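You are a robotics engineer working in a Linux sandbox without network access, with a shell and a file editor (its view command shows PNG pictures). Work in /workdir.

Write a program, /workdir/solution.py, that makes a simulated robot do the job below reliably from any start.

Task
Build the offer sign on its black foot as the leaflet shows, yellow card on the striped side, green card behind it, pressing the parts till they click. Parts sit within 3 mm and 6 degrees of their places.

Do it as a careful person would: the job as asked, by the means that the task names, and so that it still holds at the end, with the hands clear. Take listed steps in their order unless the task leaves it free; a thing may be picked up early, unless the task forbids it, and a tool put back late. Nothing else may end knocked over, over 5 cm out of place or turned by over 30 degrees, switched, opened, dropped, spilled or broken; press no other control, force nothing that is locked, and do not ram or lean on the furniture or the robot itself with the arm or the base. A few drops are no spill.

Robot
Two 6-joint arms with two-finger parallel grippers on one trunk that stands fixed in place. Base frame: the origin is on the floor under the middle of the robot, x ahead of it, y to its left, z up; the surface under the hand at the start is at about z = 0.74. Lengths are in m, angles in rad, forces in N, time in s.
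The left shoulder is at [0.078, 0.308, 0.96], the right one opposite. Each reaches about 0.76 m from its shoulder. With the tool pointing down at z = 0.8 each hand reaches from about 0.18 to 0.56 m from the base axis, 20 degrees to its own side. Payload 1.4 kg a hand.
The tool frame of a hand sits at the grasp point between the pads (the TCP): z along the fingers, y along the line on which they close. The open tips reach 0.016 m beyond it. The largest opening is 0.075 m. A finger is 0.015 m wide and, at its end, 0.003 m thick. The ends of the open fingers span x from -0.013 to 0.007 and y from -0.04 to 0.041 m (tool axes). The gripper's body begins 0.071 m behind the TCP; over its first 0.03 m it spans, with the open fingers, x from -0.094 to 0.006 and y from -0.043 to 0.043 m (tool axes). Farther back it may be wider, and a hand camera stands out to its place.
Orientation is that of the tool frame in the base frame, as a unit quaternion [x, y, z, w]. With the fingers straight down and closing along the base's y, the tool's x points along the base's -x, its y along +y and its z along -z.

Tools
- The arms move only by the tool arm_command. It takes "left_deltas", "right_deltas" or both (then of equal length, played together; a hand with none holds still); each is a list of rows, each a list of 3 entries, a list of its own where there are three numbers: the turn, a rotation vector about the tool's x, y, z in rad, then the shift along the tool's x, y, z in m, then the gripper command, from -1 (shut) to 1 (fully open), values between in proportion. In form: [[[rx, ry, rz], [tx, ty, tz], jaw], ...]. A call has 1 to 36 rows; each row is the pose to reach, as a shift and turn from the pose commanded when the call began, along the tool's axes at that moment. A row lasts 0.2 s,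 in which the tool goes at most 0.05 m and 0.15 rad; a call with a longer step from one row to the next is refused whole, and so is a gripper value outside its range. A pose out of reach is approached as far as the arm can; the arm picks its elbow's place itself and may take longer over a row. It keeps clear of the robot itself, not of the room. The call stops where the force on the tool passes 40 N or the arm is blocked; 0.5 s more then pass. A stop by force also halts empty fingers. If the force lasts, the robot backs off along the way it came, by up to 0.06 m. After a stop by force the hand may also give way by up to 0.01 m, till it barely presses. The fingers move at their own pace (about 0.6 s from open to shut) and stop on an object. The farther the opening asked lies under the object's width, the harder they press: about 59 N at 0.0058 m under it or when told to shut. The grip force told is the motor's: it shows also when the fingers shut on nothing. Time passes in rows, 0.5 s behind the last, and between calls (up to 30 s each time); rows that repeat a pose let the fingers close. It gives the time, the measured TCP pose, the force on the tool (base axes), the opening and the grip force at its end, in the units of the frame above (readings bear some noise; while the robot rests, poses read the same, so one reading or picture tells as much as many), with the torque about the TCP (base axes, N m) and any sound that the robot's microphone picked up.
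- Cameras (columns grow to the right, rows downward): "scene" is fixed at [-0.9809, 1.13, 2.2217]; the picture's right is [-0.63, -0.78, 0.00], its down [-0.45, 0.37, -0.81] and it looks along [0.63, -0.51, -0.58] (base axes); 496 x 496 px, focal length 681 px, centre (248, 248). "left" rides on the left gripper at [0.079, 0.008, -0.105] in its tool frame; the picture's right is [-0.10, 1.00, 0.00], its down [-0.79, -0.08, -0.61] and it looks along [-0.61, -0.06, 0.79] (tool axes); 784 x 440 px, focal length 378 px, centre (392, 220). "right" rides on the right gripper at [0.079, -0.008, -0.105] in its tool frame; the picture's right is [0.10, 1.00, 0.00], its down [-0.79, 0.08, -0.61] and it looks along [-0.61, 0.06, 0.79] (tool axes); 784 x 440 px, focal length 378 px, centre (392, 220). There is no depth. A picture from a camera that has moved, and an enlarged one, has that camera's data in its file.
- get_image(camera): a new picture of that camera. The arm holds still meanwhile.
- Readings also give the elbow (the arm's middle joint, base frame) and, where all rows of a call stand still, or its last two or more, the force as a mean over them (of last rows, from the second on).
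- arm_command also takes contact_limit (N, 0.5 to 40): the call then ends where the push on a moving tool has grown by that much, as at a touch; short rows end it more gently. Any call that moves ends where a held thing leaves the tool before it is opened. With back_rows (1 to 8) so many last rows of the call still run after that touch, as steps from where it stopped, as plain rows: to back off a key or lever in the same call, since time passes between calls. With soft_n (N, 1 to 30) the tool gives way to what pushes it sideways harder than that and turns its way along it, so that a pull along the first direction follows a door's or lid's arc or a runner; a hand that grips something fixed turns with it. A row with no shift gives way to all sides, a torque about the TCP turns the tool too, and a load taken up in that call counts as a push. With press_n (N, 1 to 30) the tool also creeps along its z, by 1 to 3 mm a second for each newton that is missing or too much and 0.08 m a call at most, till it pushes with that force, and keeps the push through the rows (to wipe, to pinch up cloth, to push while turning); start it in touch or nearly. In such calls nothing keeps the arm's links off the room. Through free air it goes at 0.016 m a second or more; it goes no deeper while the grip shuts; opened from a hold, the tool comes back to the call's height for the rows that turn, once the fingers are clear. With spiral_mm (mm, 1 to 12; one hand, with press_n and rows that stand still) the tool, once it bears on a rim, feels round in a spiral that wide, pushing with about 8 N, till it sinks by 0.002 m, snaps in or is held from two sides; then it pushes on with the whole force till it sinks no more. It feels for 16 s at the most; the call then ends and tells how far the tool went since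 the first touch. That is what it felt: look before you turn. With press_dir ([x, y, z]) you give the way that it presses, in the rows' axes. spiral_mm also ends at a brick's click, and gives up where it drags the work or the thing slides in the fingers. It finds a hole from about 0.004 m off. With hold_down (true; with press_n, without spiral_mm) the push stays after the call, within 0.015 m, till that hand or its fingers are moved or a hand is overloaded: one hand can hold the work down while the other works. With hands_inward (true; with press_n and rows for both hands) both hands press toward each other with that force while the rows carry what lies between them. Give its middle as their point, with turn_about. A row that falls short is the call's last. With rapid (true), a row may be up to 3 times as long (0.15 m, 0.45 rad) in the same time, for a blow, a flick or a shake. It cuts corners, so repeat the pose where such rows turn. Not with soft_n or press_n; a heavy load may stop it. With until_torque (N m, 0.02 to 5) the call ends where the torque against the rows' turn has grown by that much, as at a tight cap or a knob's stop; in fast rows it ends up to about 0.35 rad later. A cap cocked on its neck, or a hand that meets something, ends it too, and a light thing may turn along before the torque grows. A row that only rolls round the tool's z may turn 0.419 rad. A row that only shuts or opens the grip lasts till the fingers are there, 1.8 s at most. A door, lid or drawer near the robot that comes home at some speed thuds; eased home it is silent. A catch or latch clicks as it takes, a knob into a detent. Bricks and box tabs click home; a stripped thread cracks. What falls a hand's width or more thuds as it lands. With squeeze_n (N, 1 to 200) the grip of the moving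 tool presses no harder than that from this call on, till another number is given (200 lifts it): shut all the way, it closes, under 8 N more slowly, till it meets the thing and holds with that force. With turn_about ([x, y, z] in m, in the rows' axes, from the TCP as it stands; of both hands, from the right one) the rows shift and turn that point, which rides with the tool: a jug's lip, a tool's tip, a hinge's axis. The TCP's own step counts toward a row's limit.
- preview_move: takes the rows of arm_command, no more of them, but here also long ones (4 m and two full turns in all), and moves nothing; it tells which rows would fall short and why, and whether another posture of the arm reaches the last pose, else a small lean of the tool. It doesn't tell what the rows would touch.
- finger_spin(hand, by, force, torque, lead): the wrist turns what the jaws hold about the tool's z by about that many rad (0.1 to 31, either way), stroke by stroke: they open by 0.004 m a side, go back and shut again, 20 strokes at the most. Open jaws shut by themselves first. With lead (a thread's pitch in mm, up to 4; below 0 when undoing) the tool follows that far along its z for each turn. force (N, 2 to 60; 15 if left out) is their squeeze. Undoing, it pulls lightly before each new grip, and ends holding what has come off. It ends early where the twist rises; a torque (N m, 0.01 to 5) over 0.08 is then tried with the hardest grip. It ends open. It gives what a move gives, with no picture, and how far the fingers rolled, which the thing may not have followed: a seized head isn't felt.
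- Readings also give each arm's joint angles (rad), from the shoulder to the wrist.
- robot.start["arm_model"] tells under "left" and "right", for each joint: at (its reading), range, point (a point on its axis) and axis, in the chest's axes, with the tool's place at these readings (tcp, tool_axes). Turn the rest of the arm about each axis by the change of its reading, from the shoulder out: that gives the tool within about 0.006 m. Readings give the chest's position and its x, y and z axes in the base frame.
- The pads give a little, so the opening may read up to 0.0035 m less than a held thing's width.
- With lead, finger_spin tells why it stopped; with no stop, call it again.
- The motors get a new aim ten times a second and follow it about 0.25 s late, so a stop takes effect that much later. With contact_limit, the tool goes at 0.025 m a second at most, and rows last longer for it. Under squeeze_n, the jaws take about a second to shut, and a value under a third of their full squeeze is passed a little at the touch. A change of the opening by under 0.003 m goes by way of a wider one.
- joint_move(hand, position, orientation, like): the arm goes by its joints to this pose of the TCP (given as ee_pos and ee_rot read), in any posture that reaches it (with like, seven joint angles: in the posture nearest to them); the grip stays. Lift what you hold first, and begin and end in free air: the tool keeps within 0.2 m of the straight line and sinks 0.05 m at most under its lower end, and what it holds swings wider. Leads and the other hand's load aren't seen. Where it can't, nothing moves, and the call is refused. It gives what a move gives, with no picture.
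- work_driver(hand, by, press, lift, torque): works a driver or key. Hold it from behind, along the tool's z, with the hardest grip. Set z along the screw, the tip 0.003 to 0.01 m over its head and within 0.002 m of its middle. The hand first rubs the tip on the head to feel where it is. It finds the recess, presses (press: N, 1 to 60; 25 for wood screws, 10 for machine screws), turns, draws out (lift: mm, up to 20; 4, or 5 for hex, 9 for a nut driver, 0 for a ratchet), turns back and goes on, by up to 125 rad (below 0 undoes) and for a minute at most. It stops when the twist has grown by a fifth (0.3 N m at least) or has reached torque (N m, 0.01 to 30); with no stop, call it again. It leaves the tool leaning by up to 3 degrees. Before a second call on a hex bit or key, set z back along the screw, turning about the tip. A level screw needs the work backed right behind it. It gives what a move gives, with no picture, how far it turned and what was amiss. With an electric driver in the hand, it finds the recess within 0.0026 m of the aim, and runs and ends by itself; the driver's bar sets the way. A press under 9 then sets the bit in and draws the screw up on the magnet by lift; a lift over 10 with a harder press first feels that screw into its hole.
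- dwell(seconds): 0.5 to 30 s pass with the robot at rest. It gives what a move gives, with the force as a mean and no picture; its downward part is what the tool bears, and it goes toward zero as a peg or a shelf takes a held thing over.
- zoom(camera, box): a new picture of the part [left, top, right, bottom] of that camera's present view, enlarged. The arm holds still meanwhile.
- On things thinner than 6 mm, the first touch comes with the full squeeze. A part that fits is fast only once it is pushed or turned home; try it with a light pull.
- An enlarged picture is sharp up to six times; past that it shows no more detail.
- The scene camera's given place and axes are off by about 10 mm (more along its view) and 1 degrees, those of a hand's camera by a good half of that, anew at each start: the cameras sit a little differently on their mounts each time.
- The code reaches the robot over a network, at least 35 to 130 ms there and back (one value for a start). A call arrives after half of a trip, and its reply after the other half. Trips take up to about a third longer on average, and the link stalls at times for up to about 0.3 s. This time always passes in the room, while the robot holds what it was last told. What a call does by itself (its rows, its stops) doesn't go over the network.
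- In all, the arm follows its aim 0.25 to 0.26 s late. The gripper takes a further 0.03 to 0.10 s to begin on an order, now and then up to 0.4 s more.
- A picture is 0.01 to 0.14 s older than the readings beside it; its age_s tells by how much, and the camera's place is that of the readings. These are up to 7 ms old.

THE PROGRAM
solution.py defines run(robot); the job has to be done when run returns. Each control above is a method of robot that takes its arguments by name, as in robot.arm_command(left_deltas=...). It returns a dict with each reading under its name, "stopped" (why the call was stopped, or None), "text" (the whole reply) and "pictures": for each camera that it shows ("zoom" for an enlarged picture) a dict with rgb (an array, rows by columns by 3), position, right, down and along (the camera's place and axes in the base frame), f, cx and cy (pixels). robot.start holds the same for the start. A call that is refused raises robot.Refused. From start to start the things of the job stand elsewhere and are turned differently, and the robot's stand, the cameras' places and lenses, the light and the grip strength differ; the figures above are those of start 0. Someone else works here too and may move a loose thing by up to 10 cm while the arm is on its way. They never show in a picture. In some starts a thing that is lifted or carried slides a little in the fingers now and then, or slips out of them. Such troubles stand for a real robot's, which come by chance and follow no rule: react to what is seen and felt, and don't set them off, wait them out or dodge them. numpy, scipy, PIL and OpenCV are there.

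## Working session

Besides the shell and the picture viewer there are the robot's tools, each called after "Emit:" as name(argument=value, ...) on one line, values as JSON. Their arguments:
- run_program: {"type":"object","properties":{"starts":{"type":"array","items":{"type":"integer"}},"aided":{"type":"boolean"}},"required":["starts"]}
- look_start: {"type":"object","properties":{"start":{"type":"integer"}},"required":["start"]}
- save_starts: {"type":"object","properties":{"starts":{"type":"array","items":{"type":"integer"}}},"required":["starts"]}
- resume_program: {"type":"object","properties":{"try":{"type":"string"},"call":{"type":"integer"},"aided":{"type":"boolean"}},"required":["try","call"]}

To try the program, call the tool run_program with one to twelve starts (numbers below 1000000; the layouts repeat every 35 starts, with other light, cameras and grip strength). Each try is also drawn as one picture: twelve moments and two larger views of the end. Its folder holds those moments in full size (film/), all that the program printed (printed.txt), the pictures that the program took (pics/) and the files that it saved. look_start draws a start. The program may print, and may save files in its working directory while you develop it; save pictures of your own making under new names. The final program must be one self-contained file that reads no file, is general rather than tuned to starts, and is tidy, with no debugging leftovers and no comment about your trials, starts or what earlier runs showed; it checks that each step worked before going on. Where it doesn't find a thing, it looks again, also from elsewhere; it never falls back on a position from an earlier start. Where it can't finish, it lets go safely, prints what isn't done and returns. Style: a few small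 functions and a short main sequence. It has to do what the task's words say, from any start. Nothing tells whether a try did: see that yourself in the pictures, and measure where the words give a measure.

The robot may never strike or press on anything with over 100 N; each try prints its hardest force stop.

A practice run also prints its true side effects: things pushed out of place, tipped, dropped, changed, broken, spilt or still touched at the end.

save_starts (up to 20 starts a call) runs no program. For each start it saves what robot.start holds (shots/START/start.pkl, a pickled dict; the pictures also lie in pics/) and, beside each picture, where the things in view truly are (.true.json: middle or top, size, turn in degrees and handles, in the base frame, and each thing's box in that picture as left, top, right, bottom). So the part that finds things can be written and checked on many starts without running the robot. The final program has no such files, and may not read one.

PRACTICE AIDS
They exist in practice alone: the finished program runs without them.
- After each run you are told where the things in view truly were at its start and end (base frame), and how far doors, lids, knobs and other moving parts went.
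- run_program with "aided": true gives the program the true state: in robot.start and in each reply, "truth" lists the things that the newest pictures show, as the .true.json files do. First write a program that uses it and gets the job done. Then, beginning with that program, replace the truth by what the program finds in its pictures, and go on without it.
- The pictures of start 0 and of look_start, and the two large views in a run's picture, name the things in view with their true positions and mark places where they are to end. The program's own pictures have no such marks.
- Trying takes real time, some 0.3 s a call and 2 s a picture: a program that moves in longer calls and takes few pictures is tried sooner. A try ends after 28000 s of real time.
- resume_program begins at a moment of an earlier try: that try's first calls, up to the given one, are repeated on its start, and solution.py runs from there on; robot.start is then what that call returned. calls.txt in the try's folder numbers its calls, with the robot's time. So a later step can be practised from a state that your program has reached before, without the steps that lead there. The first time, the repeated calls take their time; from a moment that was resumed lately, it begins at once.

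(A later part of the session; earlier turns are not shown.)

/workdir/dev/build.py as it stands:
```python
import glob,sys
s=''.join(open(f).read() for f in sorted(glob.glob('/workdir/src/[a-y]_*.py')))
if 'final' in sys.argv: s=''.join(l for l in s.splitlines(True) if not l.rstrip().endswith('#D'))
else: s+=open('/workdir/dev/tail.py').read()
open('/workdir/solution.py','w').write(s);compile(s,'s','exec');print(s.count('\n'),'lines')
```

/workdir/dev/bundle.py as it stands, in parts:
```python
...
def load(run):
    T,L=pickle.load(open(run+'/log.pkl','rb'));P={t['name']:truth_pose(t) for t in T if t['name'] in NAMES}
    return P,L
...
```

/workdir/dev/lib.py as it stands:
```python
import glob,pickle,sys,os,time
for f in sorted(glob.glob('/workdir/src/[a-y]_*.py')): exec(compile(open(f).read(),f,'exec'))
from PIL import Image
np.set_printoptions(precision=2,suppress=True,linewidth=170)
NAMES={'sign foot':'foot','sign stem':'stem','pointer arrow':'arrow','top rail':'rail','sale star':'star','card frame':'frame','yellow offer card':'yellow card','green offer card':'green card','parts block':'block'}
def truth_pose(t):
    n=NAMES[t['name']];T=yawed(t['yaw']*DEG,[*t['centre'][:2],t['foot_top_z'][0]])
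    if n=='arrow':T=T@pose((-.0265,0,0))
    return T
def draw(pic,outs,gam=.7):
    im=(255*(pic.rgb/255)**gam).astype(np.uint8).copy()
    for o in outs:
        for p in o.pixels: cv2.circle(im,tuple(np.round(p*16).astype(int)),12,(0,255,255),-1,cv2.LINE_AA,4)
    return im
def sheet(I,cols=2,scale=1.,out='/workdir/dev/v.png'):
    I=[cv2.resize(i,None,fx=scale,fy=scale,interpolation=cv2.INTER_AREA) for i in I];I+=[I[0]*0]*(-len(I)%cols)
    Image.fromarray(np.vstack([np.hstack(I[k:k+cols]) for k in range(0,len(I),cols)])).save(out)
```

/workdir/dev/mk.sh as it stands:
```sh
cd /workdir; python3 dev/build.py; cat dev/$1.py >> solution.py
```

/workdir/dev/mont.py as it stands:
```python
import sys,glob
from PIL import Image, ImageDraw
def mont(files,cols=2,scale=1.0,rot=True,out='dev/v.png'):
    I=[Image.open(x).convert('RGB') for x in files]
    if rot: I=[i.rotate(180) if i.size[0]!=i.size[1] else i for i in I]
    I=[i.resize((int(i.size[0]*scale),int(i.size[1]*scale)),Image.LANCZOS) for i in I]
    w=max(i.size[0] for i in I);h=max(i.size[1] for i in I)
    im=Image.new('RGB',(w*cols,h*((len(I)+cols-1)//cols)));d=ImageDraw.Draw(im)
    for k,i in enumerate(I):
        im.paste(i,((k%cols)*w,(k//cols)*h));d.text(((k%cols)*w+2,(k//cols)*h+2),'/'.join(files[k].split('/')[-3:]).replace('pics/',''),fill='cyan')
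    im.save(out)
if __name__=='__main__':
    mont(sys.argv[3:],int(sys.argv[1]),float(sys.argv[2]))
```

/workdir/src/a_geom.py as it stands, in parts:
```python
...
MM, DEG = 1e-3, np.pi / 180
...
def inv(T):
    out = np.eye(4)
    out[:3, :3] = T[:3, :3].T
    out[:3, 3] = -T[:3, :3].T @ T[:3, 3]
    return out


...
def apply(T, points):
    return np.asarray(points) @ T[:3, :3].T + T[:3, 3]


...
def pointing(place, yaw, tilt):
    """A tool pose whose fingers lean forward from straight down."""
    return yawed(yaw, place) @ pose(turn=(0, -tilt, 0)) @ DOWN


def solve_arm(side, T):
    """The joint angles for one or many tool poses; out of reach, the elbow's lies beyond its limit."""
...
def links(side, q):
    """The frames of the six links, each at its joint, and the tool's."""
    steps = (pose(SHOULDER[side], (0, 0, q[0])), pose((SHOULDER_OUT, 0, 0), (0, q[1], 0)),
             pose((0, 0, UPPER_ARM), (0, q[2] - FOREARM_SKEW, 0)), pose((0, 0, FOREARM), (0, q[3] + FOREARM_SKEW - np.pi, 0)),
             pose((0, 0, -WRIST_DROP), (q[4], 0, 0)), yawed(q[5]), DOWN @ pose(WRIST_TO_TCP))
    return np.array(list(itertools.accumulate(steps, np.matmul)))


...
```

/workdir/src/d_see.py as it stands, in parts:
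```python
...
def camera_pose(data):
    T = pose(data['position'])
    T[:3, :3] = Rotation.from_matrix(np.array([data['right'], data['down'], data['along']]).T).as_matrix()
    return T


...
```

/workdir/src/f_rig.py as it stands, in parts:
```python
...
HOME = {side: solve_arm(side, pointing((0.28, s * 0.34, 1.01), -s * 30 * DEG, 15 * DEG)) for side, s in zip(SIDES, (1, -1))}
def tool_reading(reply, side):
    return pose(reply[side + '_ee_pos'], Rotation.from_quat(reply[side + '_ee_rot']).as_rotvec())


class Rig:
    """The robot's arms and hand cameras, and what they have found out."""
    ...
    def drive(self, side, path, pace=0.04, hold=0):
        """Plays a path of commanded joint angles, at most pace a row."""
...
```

View /workdir/runs/022_start0/film.png

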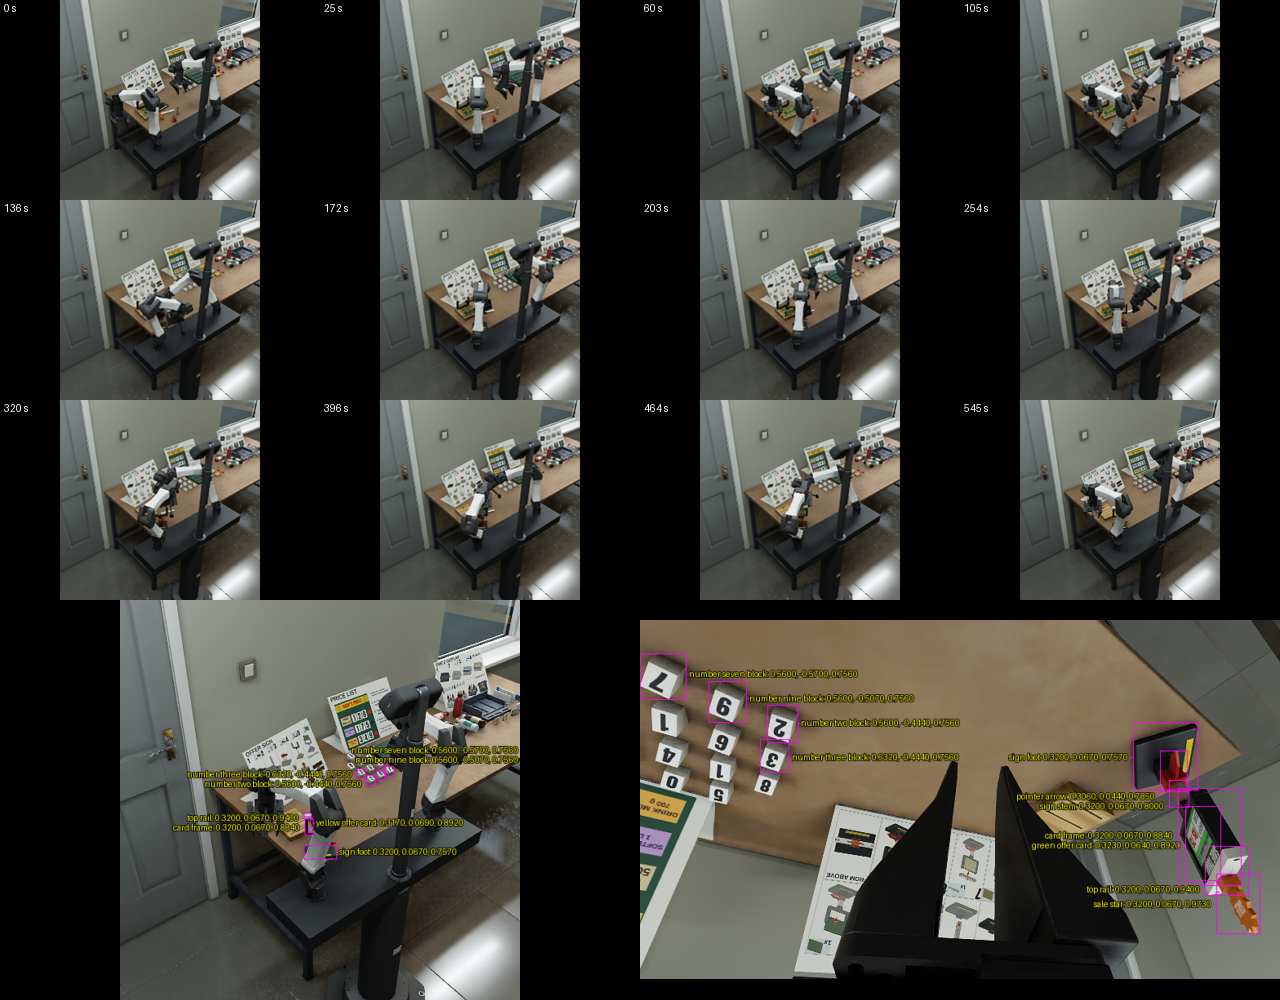

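```bash
cd /workdir; sed -n '/STEP arrow/,/TROUBLE/p' runs/022_start4/log.txt | grep -v "settle\|path" | cut -c1-100 | head -50; python3 dev/replay.py runs/022_start4 81 82 92 93 2>&1 | tail -1
```

```text
[52] STEP arrow 8.4 left [0.   0.   0.02] -10
[56]     fit l f933 arrow q0.76 sh1.00 n283 su1
[58]     fit l f818 arrow q0.75 sh1.00 n284 su2
[60]     fit l f740 arrow q0.75 sh1.00 n285 su2
[65] gripped arrow 0.0251
[67]     fit l f736 arrow q0.74 sh0.86 n246 su1
[68]     fit r f2260 arrow q0.69 sh0.57 n218 su1
[71]     fit l f636 foot q0.68 sh0.36 n154 su1
[71]     fit l f636 stem q0.77 sh0.26 n39 su2
[71]     fit l f636 arrow q0.73 sh0.85 n212 su0
[72]     fit r f949 foot q0.69 sh0.60 n272 su1
[72]     fit r f949 stem q0.75 sh0.81 n158 su2
[72]     fit r f949 arrow q0.76 sh0.64 n130 su2
[72]   off arrow [-1.94  0.15 86.   -0.11 -0.2  -0.14] [0.29 0.36 0.27 0.39 0.29 0.53]
[81]     fit l f649 foot q0.68 sh0.36 n171 su1
[81]     fit l f649 stem q0.78 sh0.12 n20 su0
[81]     fit l f649 arrow q0.73 sh0.86 n217 su0
[82]     fit r f1143 foot q0.72 sh0.59 n318 su0
[82]     fit r f1143 stem q0.73 sh0.50 n118 su0
[82]     fit r f1143 arrow q0.77 sh0.63 n150 su0
[82]   off arrow [-0.33  0.1  59.72  0.18  0.09  0.07] [0.23 0.26 0.27 0.35 0.24 0.46]
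[83]   sink 50.0 0.0 [-0.75 -0.03 57.26 -0.3   0.36 -0.11] [-0.1 -0.3  2.9]
[85]   sink 50.0 2.0 [-1.17 -0.27 57.34 -0.55  0.61 -0.17] [ 1.3 -0.2  2.6]
[92]     fit l f646 foot q0.68 sh0.36 n172 su2
[92]     fit l f646 stem q0.78 sh0.13 n22 su0
[92]     fit l f646 arrow q0.73 sh0.85 n213 su0
[93]     fit r f1138 foot q0.72 sh0.59 n318 su0
[93]     fit r f1138 stem q0.74 sh0.49 n115 su0
[93]     fit r f1138 arrow q0.76 sh0.63 n149 su1
[93]   off arrow [ 0.46 -0.34 59.09  0.07 -0.23  0.16] [0.22 0.25 0.27 0.34 0.27 0.42]
[94]   sink 50.0 0.0 [ 0.38 -0.51 56.88 -0.25 -0.09  0.02] [-0.3  0.8  2.4]
[96]   sink 50.0 2.5 [-0.66 -0.54 56.87 -0.33  0.52 -0.07] [-1.3  1.1  3.1]
[101]     fit l f649 foot q0.68 sh0.35 n168 su2
[101]     fit l f649 stem q0.78 sh0.12 n20 su0
[101]     fit l f649 arrow q0.73 sh0.86 n215 su0
[102]     fit r f1134 foot q0.72 sh0.59 n318 su0
[102]     fit r f1134 stem q0.72 sh0.55 n128 su1
[102]     fit r f1134 arrow q0.76 sh0.65 n153 su1
[102]   off arrow [-0.09 -0.77 60.26  0.    0.01  0.2 ] [0.22 0.25 0.25 0.33 0.26 0.4 ]
[103]   sink 50.0 0.0 [-0.25 -2.12 57.08 -0.43  0.28  0.15] [0.2 0.5 2.9]
[105]   sink 50.0 3.0 [-1.22 -2.32 57.19 -0.84  0.54  0.19] [-0.6  1.5  1.7]
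[113]     fit l f649 foot q0.68 sh0.36 n172 su0
[113]     fit l f649 stem None
[113]     fit l f649 arrow q0.74 sh0.86 n216 su0
[114]     fit r f1146 foot q0.72 sh0.59 n323 su0
[114]     fit r f1146 stem q0.78 sh0.44 n105 su0
[114]     fit r f1146 arrow q0.77 sh0.64 n152 su0
[114]   off arrow [-0.29  0.42 58.9   0.22 -0.04  0.08] [0.22 0.27 0.27 0.33 0.26 0.38]
[115]   sink 50.0 0.0 [-0.68 -0.97 57.   -0.48  0.31 -0.02] [ 1.2 -0.2  2.1]
[117]   sink 50.0 2.0 [-1.17 -0.98 57.03 -0.47  0.48 -0.02] [ 0.  -0.2  2.3]
```

View /workdir/dev/v.png

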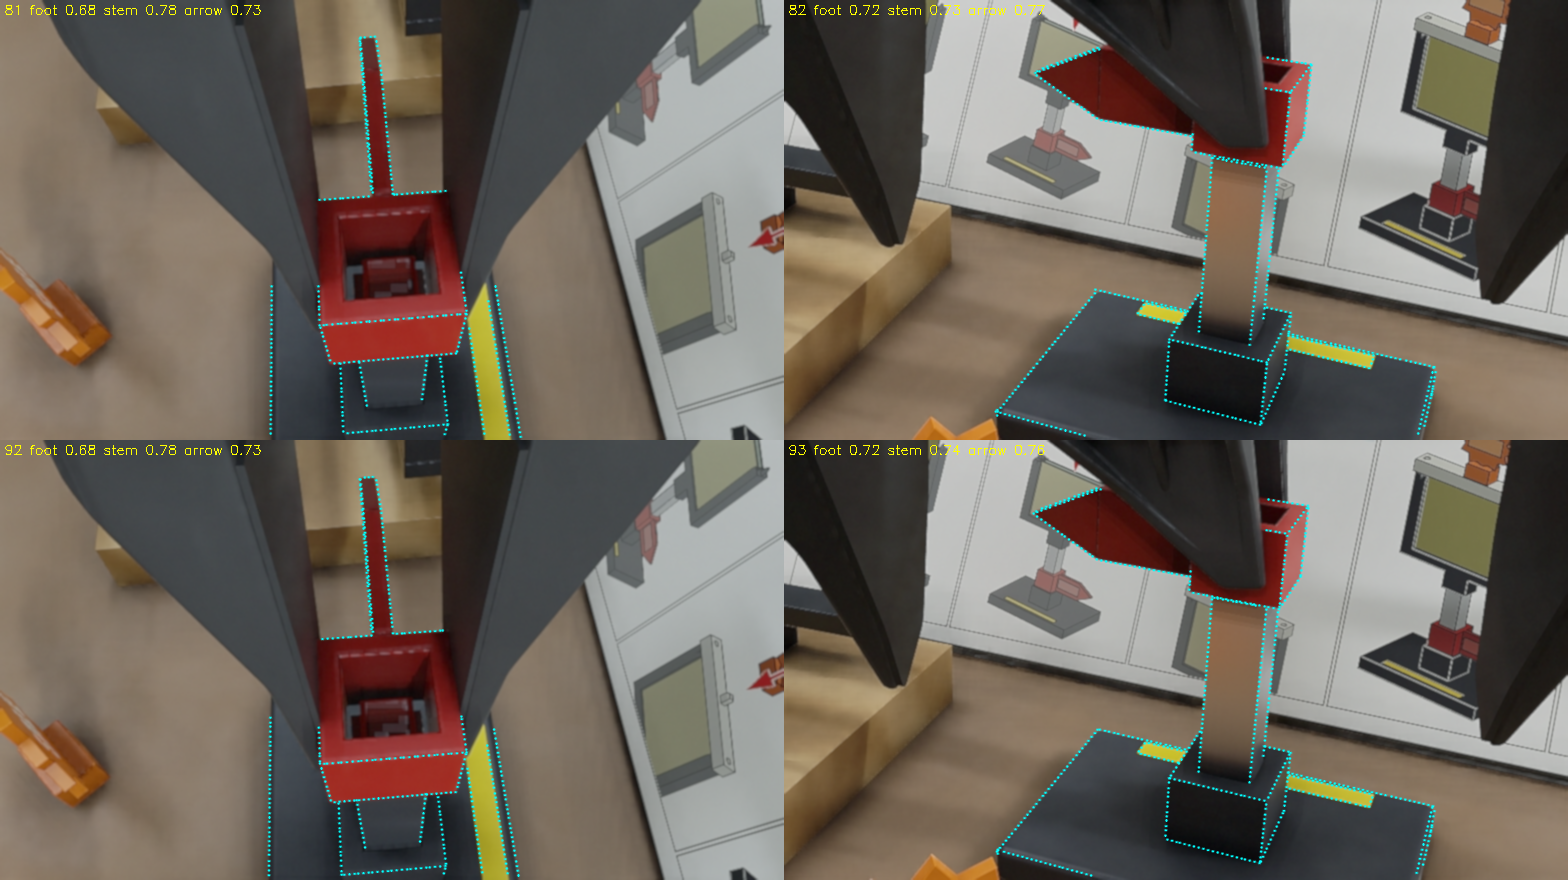

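```bash
cd /workdir; cat > dev/exp1.py <<'E'
def real_run(robot):
    rig=Rig(robot);w=rig.world;side='right'
    rig.drive('left',[HOME['left']])
    q=solve_arm(side,pointing((.37,.0,.85),35*DEG,20*DEG));rig.drive(side,[q],hold=2)
    for j in range(6):
        for k in (2,4,3,2,1,0,-1,-2,-4,-3,-2,-1,0,1,2):
            x=q.copy();x[j]+=k*(.3 if j<3 else .5)*DEG
            rig.drive(side,[x],hold=1)
            robot.zoom(camera=side,box=[242,170,542,338])
E
sh dev/mk.sh exp1
```

```text
1446 lines
```

Emit:
run_program(starts=[4])

```text
start 4: the program ran to its end; ended at 104 s after 182 calls; force stops 0; side effects: none; picture: runs/023_start4/film.png
truly, at the start (base frame, m): sign foot middle [0.411, 0.039, 0.757], turned 87.0 degrees; pointer arrow middle [0.247, 0.187, 0.751], turned -45.0 degrees; green offer card middle [0.333, 0.227, 0.782], turned -90.0 degrees; yellow offer card middle [0.378, 0.227, 0.782], turned -90.0 degrees; sign stem middle [0.351, -0.082, 0.784], turned -122.0 degrees; card frame middle [0.442, 0.227, 0.817], turned -90.0 degrees; top rail middle [0.361, -0.177, 0.75], turned 124.0 degrees; sale star middle [0.301, 0.082, 0.771], turned -52.0 degrees; parts block middle [0.392, 0.227, 0.758], turned -90.0 degrees; offer sign leaflet middle [0.597, 0.057, 0.873], turned -93.0 degrees; number two block middle [0.51, -0.294, 0.756], turned -85.0 degrees; number nine block middle [0.51, -0.357, 0.756], turned -94.0 degrees
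truly, at the end (base frame, m): sign foot middle [0.411, 0.039, 0.757], turned 87.0 degrees; pointer arrow middle [0.247, 0.187, 0.751], turned -45.0 degrees; green offer card middle [0.333, 0.227, 0.782], turned -90.0 degrees; yellow offer card middle [0.378, 0.227, 0.782], turned -90.0 degrees; sign stem middle [0.351, -0.082, 0.784], turned -122.0 degrees; card frame middle [0.442, 0.227, 0.817], turned -90.0 degrees; top rail middle [0.361, -0.177, 0.75], turned 124.0 degrees; sale star middle [0.301, 0.082, 0.771], turned -52.0 degrees; offer sign leaflet middle [0.597, 0.057, 0.873], turned -93.0 degrees; parts block middle [0.392, 0.227, 0.758], turned -90.0 degrees; number two block middle [0.51, -0.294, 0.756], turned -85.0 degrees; number three block middle [0.582, -0.294, 0.756], turned -91.0 degrees; number eight block middle [0.654, -0.294, 0.756], turned -91.0 degrees; number six block middle [0.582, -0.357, 0.756], turned -94.0 degrees
```

```bash
cd /workdir; d=$(ls -d runs/* | tail -1); echo $d; ls $d/pics | head -8; python3 dev/mont.py 2 0.7 $(ls $d/pics/*zoom*.png | head -2)
```

```text
runs/023_start4
000_left.json
000_left.png
000_right.json
000_right.png
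000_scene.json
000_scene.png
005_zoom.json
005_zoom.png
```

View /workdir/dev/v.png

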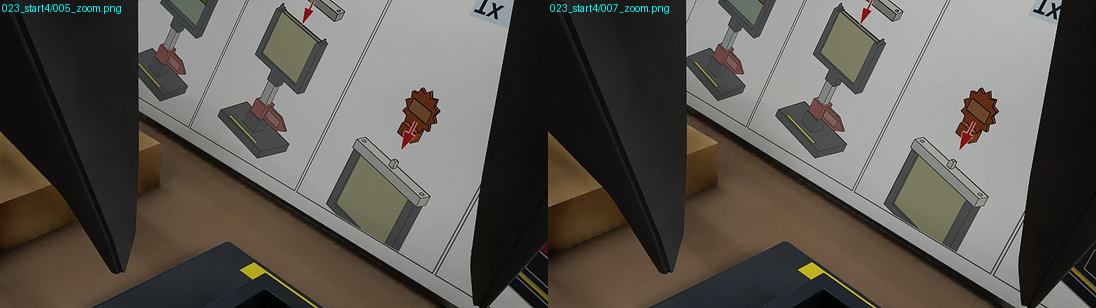

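```bash
cd /workdir; cat > /tmp/bl.py <<'E'
import pickle,glob,sys
sys.path.insert(0,'dev')
from lib import *
from PIL import Image
np.set_printoptions(precision=2,suppress=True,linewidth=200)
d='runs/023_start4';st,calls=pickle.load(open(d+'/calls.pkl','rb'))
side='right';mount=inv(tool_reading(st,side))@camera_pose(st['pictures'][side])
Z=[r['pictures']['zoom'] for n,k,r in calls if n=='zoom'];F=sorted(glob.glob(d+'/pics/*zoom.png'))
ims=[np.array(Image.open(f).convert('L')) for f in F]
ref=5;mask=np.zeros_like(ims[0]);mask[180:420,200:540]=255
p0=cv2.goodFeaturesToTrack(ims[ref],80,.05,8,mask=mask)
z=Z[ref];C0=camera_pose(z);f=z['f'];c=np.array([z['cx'],z['cy']])
rays=np.c_[(p0[:,0]-c)/f,np.ones(len(p0))]@C0[:3,:3].T
n=np.array([np.cos(17*DEG),-.05,-np.sin(17*DEG)]);P0=np.array([.597,.057,.873])
X=C0[:3,3]+rays*((P0-C0[:3,3])@n/(rays@n))[:,None]
def proj(q):
    s=apply(inv(links(side,q)[-1]@mount),X);return s[:,:2]/s[:,2:]*f+c
q0=solve_arm(side,C0@inv(mount))
for j in range(6):
    a=[];b=[]
    for i in range(15*j,15*j+15):
        q=solve_arm(side,camera_pose(Z[i])@inv(mount));g=proj(q).astype(np.float32)[:,None]
        p,ok,_=cv2.calcOpticalFlowPyrLK(ims[ref],ims[i],p0,g.copy(),winSize=(25,25),maxLevel=2,flags=cv2.OPTFLOW_USE_INITIAL_FLOW)
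        e=np.eye(6)[j]*1e-4;J=(proj(q+e)-proj(q))/1e-4
        r=np.median(((p-g)[:,0]*J).sum(1)/(J*J).sum(1))
        a.append((q-q0)[j]/DEG);b.append(r/DEG)
    print(j,'read',np.array(a));print('  resid',np.array(b)-np.mean(b))
E
python3 /tmp/bl.py
```

```text
0 read [ 0.56  0.84  0.74  0.54  0.24  0.   -0.27 -0.5  -1.23 -1.01 -0.93 -0.61 -0.34 -0.08  0.27]
  resid [-0.09 -0.11  0.02  0.16  0.16  0.14  0.16  0.13  0.09 -0.1  -0.14 -0.13 -0.12 -0.08 -0.1 ]
1 read [ 0.33  0.8   0.78  0.75  0.72  0.47  0.2  -0.38 -0.91 -0.91 -0.93 -0.54 -0.37  0.09  0.26]
  resid [-0.03  0.01  0.03  0.03  0.03  0.03  0.    0.06 -0.04 -0.03 -0.01 -0.02 -0.02 -0.01 -0.02]
2 read [ 0.23  0.84  0.91  0.48  0.13 -0.34 -0.61 -0.67 -1.16 -1.2  -0.66 -0.34  0.02 -0.1   0.61]
  resid [ 0.02  0.04  0.05  0.03 -0.01 -0.03  0.03 -0.    0.01 -0.05 -0.04 -0.05  0.    0.    0.  ]
3 read [ 0.91  1.8   1.99  1.52  0.55  0.35 -0.1  -0.7  -1.83 -1.29 -1.26 -0.48 -0.2   0.42  1.16]
  resid [ 0.01 -0.   -0.13 -0.05 -0.01 -0.02 -0.06  0.03  0.15  0.02  0.02  0.02  0.03  0.01 -0.03]
4 read [ 1.    1.76  1.81  0.99  0.55 -0.07 -0.07 -0.97 -1.73 -1.69 -1.35 -0.45 -0.17  0.48  0.76]
  resid [-0.15 -0.15  0.06 -0.14  0.12  0.    0.18 -0.11  0.16 -0.08 -0.13  0.12  0.01  0.17 -0.05]
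5 read [ 0.77  1.74  1.63  1.15  0.74  0.06 -0.24 -0.99 -1.76 -1.74 -1.33 -0.85 -0.19  0.23  0.56]
  resid [ 0.13 -0.16 -0.01  0.04 -0.32  0.07 -0.07 -0.01  0.3   0.3  -0.09  0.3  -0.54  0.06  0.  ]
```

```bash
cd /workdir; sed -n '/STEP green/,/SET green/p' runs/022_start0/log.txt | grep -v "settle\|path\|sink\|foot\|stem" | cut -c1-100 | head -48; python3 dev/replay.py runs/022_start0 197 198 203 204 232 233 2>&1 | tail -1
```

```text
[177] STEP green card 1.3 right [0.    0.    0.078] 30
[181]     fit r f544 block q0.79 sh0.18 n119 su2
[181]     fit r f544 green card q0.63 sh0.39 n151 su3
[183]     fit r f527 block q0.78 sh0.20 n141 su3
[183]     fit r f527 green card q0.68 sh0.50 n196 su2
[189]     fit r f518 block q0.77 sh0.22 n165 su2
[189]     fit r f518 green card q0.74 sh0.63 n235 su3
[190] gripped green card 0.0012
[192]     fit r f591 green card q0.72 sh0.56 n239 su1
[193]     fit l f1661 green card q0.75 sh0.38 n138 su2
[197]     fit l f684 frame q0.67 sh0.96 n683 su2
[197]     fit l f684 green card q0.74 sh0.82 n220 su4
[198]     fit r f585 frame q0.49 sh0.23 n200 su2
[198]   shifted green card
[198]     fit r f585 green card q0.64 sh0.55 n238 su2
[198]   off green card [ 0.81 -3.37 94.76 -1.73 -0.39  1.13] [2.52 0.65 1.66 0.31 1.03 0.31]
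[203]     fit l f752 frame q0.67 sh0.94 n733 su1
[203]     fit l f752 green card q0.76 sh0.86 n247 su5
[204]   shifted frame
[204]     fit r f587 frame q0.55 sh0.19 n177 su2
[204]     fit r f587 green card q0.63 sh0.55 n234 su0
[204]   off green card [-7.58 -1.22 72.97  0.62 -1.36 -0.32] [3.31 0.75 1.66 0.28 1.56 0.83]
[211]     fit l f736 frame q0.68 sh0.96 n734 su7
[211]     fit l f736 green card q0.76 sh0.91 n258 su2
[212]     fit r f585 frame q0.50 sh0.19 n175 su7
[212]     fit r f585 green card q0.63 sh0.56 n235 su0
[212]   off green card [ 1.73  1.96 80.93 -0.04  1.93  0.66] [0.4  0.5  0.36 0.22 0.21 0.3 ]
[217]     fit l f749 frame q0.67 sh0.95 n741 su1
[217]     fit l f749 green card q0.77 sh0.88 n253 su1
[218]     fit r f585 frame q0.54 sh0.21 n186 su8
[218]     fit r f585 green card q0.64 sh0.56 n234 su0
[218]   off green card [-0.5  -0.11 76.83 -0.11 -0.16 -0.11] [0.32 0.4  0.28 0.17 0.16 0.25]
[228]   press 4 [ 0.9  -1.4  -0.26 -0.21 -0.06  0.53] [0.47, 0.32, 4.73] 2
[229]   press 8 [ 1.55 -2.29 -0.93 -0.34 -0.12  0.66] [-0.02, -0.2, 6.86] 2
[230]   press 12 [ 2.36 -2.43 -1.77 -0.55 -0.53  0.75] [0.13, -0.52, 10.21] 2
[232]     fit l f1198 frame q0.65 sh0.74 n910 su3
[232]     fit l f1198 green card q0.71 sh0.63 n276 su10
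[233]     fit r f543 frame q0.65 sh0.39 n377 su9
[233]   shifted green card
[233]     fit r f543 green card q0.68 sh0.27 n111 su2
[233]   off green card [12.59  0.24 -0.94  0.51 -6.39  1.11] [3.02 0.57 1.56 0.52 1.1  0.36]
[237]     fit l f1203 frame q0.66 sh0.74 n921 su2
[237]     fit l f1203 green card q0.73 sh0.74 n322 su2
[238]     fit r f734 frame q0.59 sh0.36 n429 su1
[238]     fit r f734 green card q0.62 sh0.44 n233 su1
[238]   off green card [ 0.26  0.59  0.64 -0.02  0.11  0.08] [0.31 0.19 0.21 0.16 0.21 0.21]
[238] SET green card 0
```

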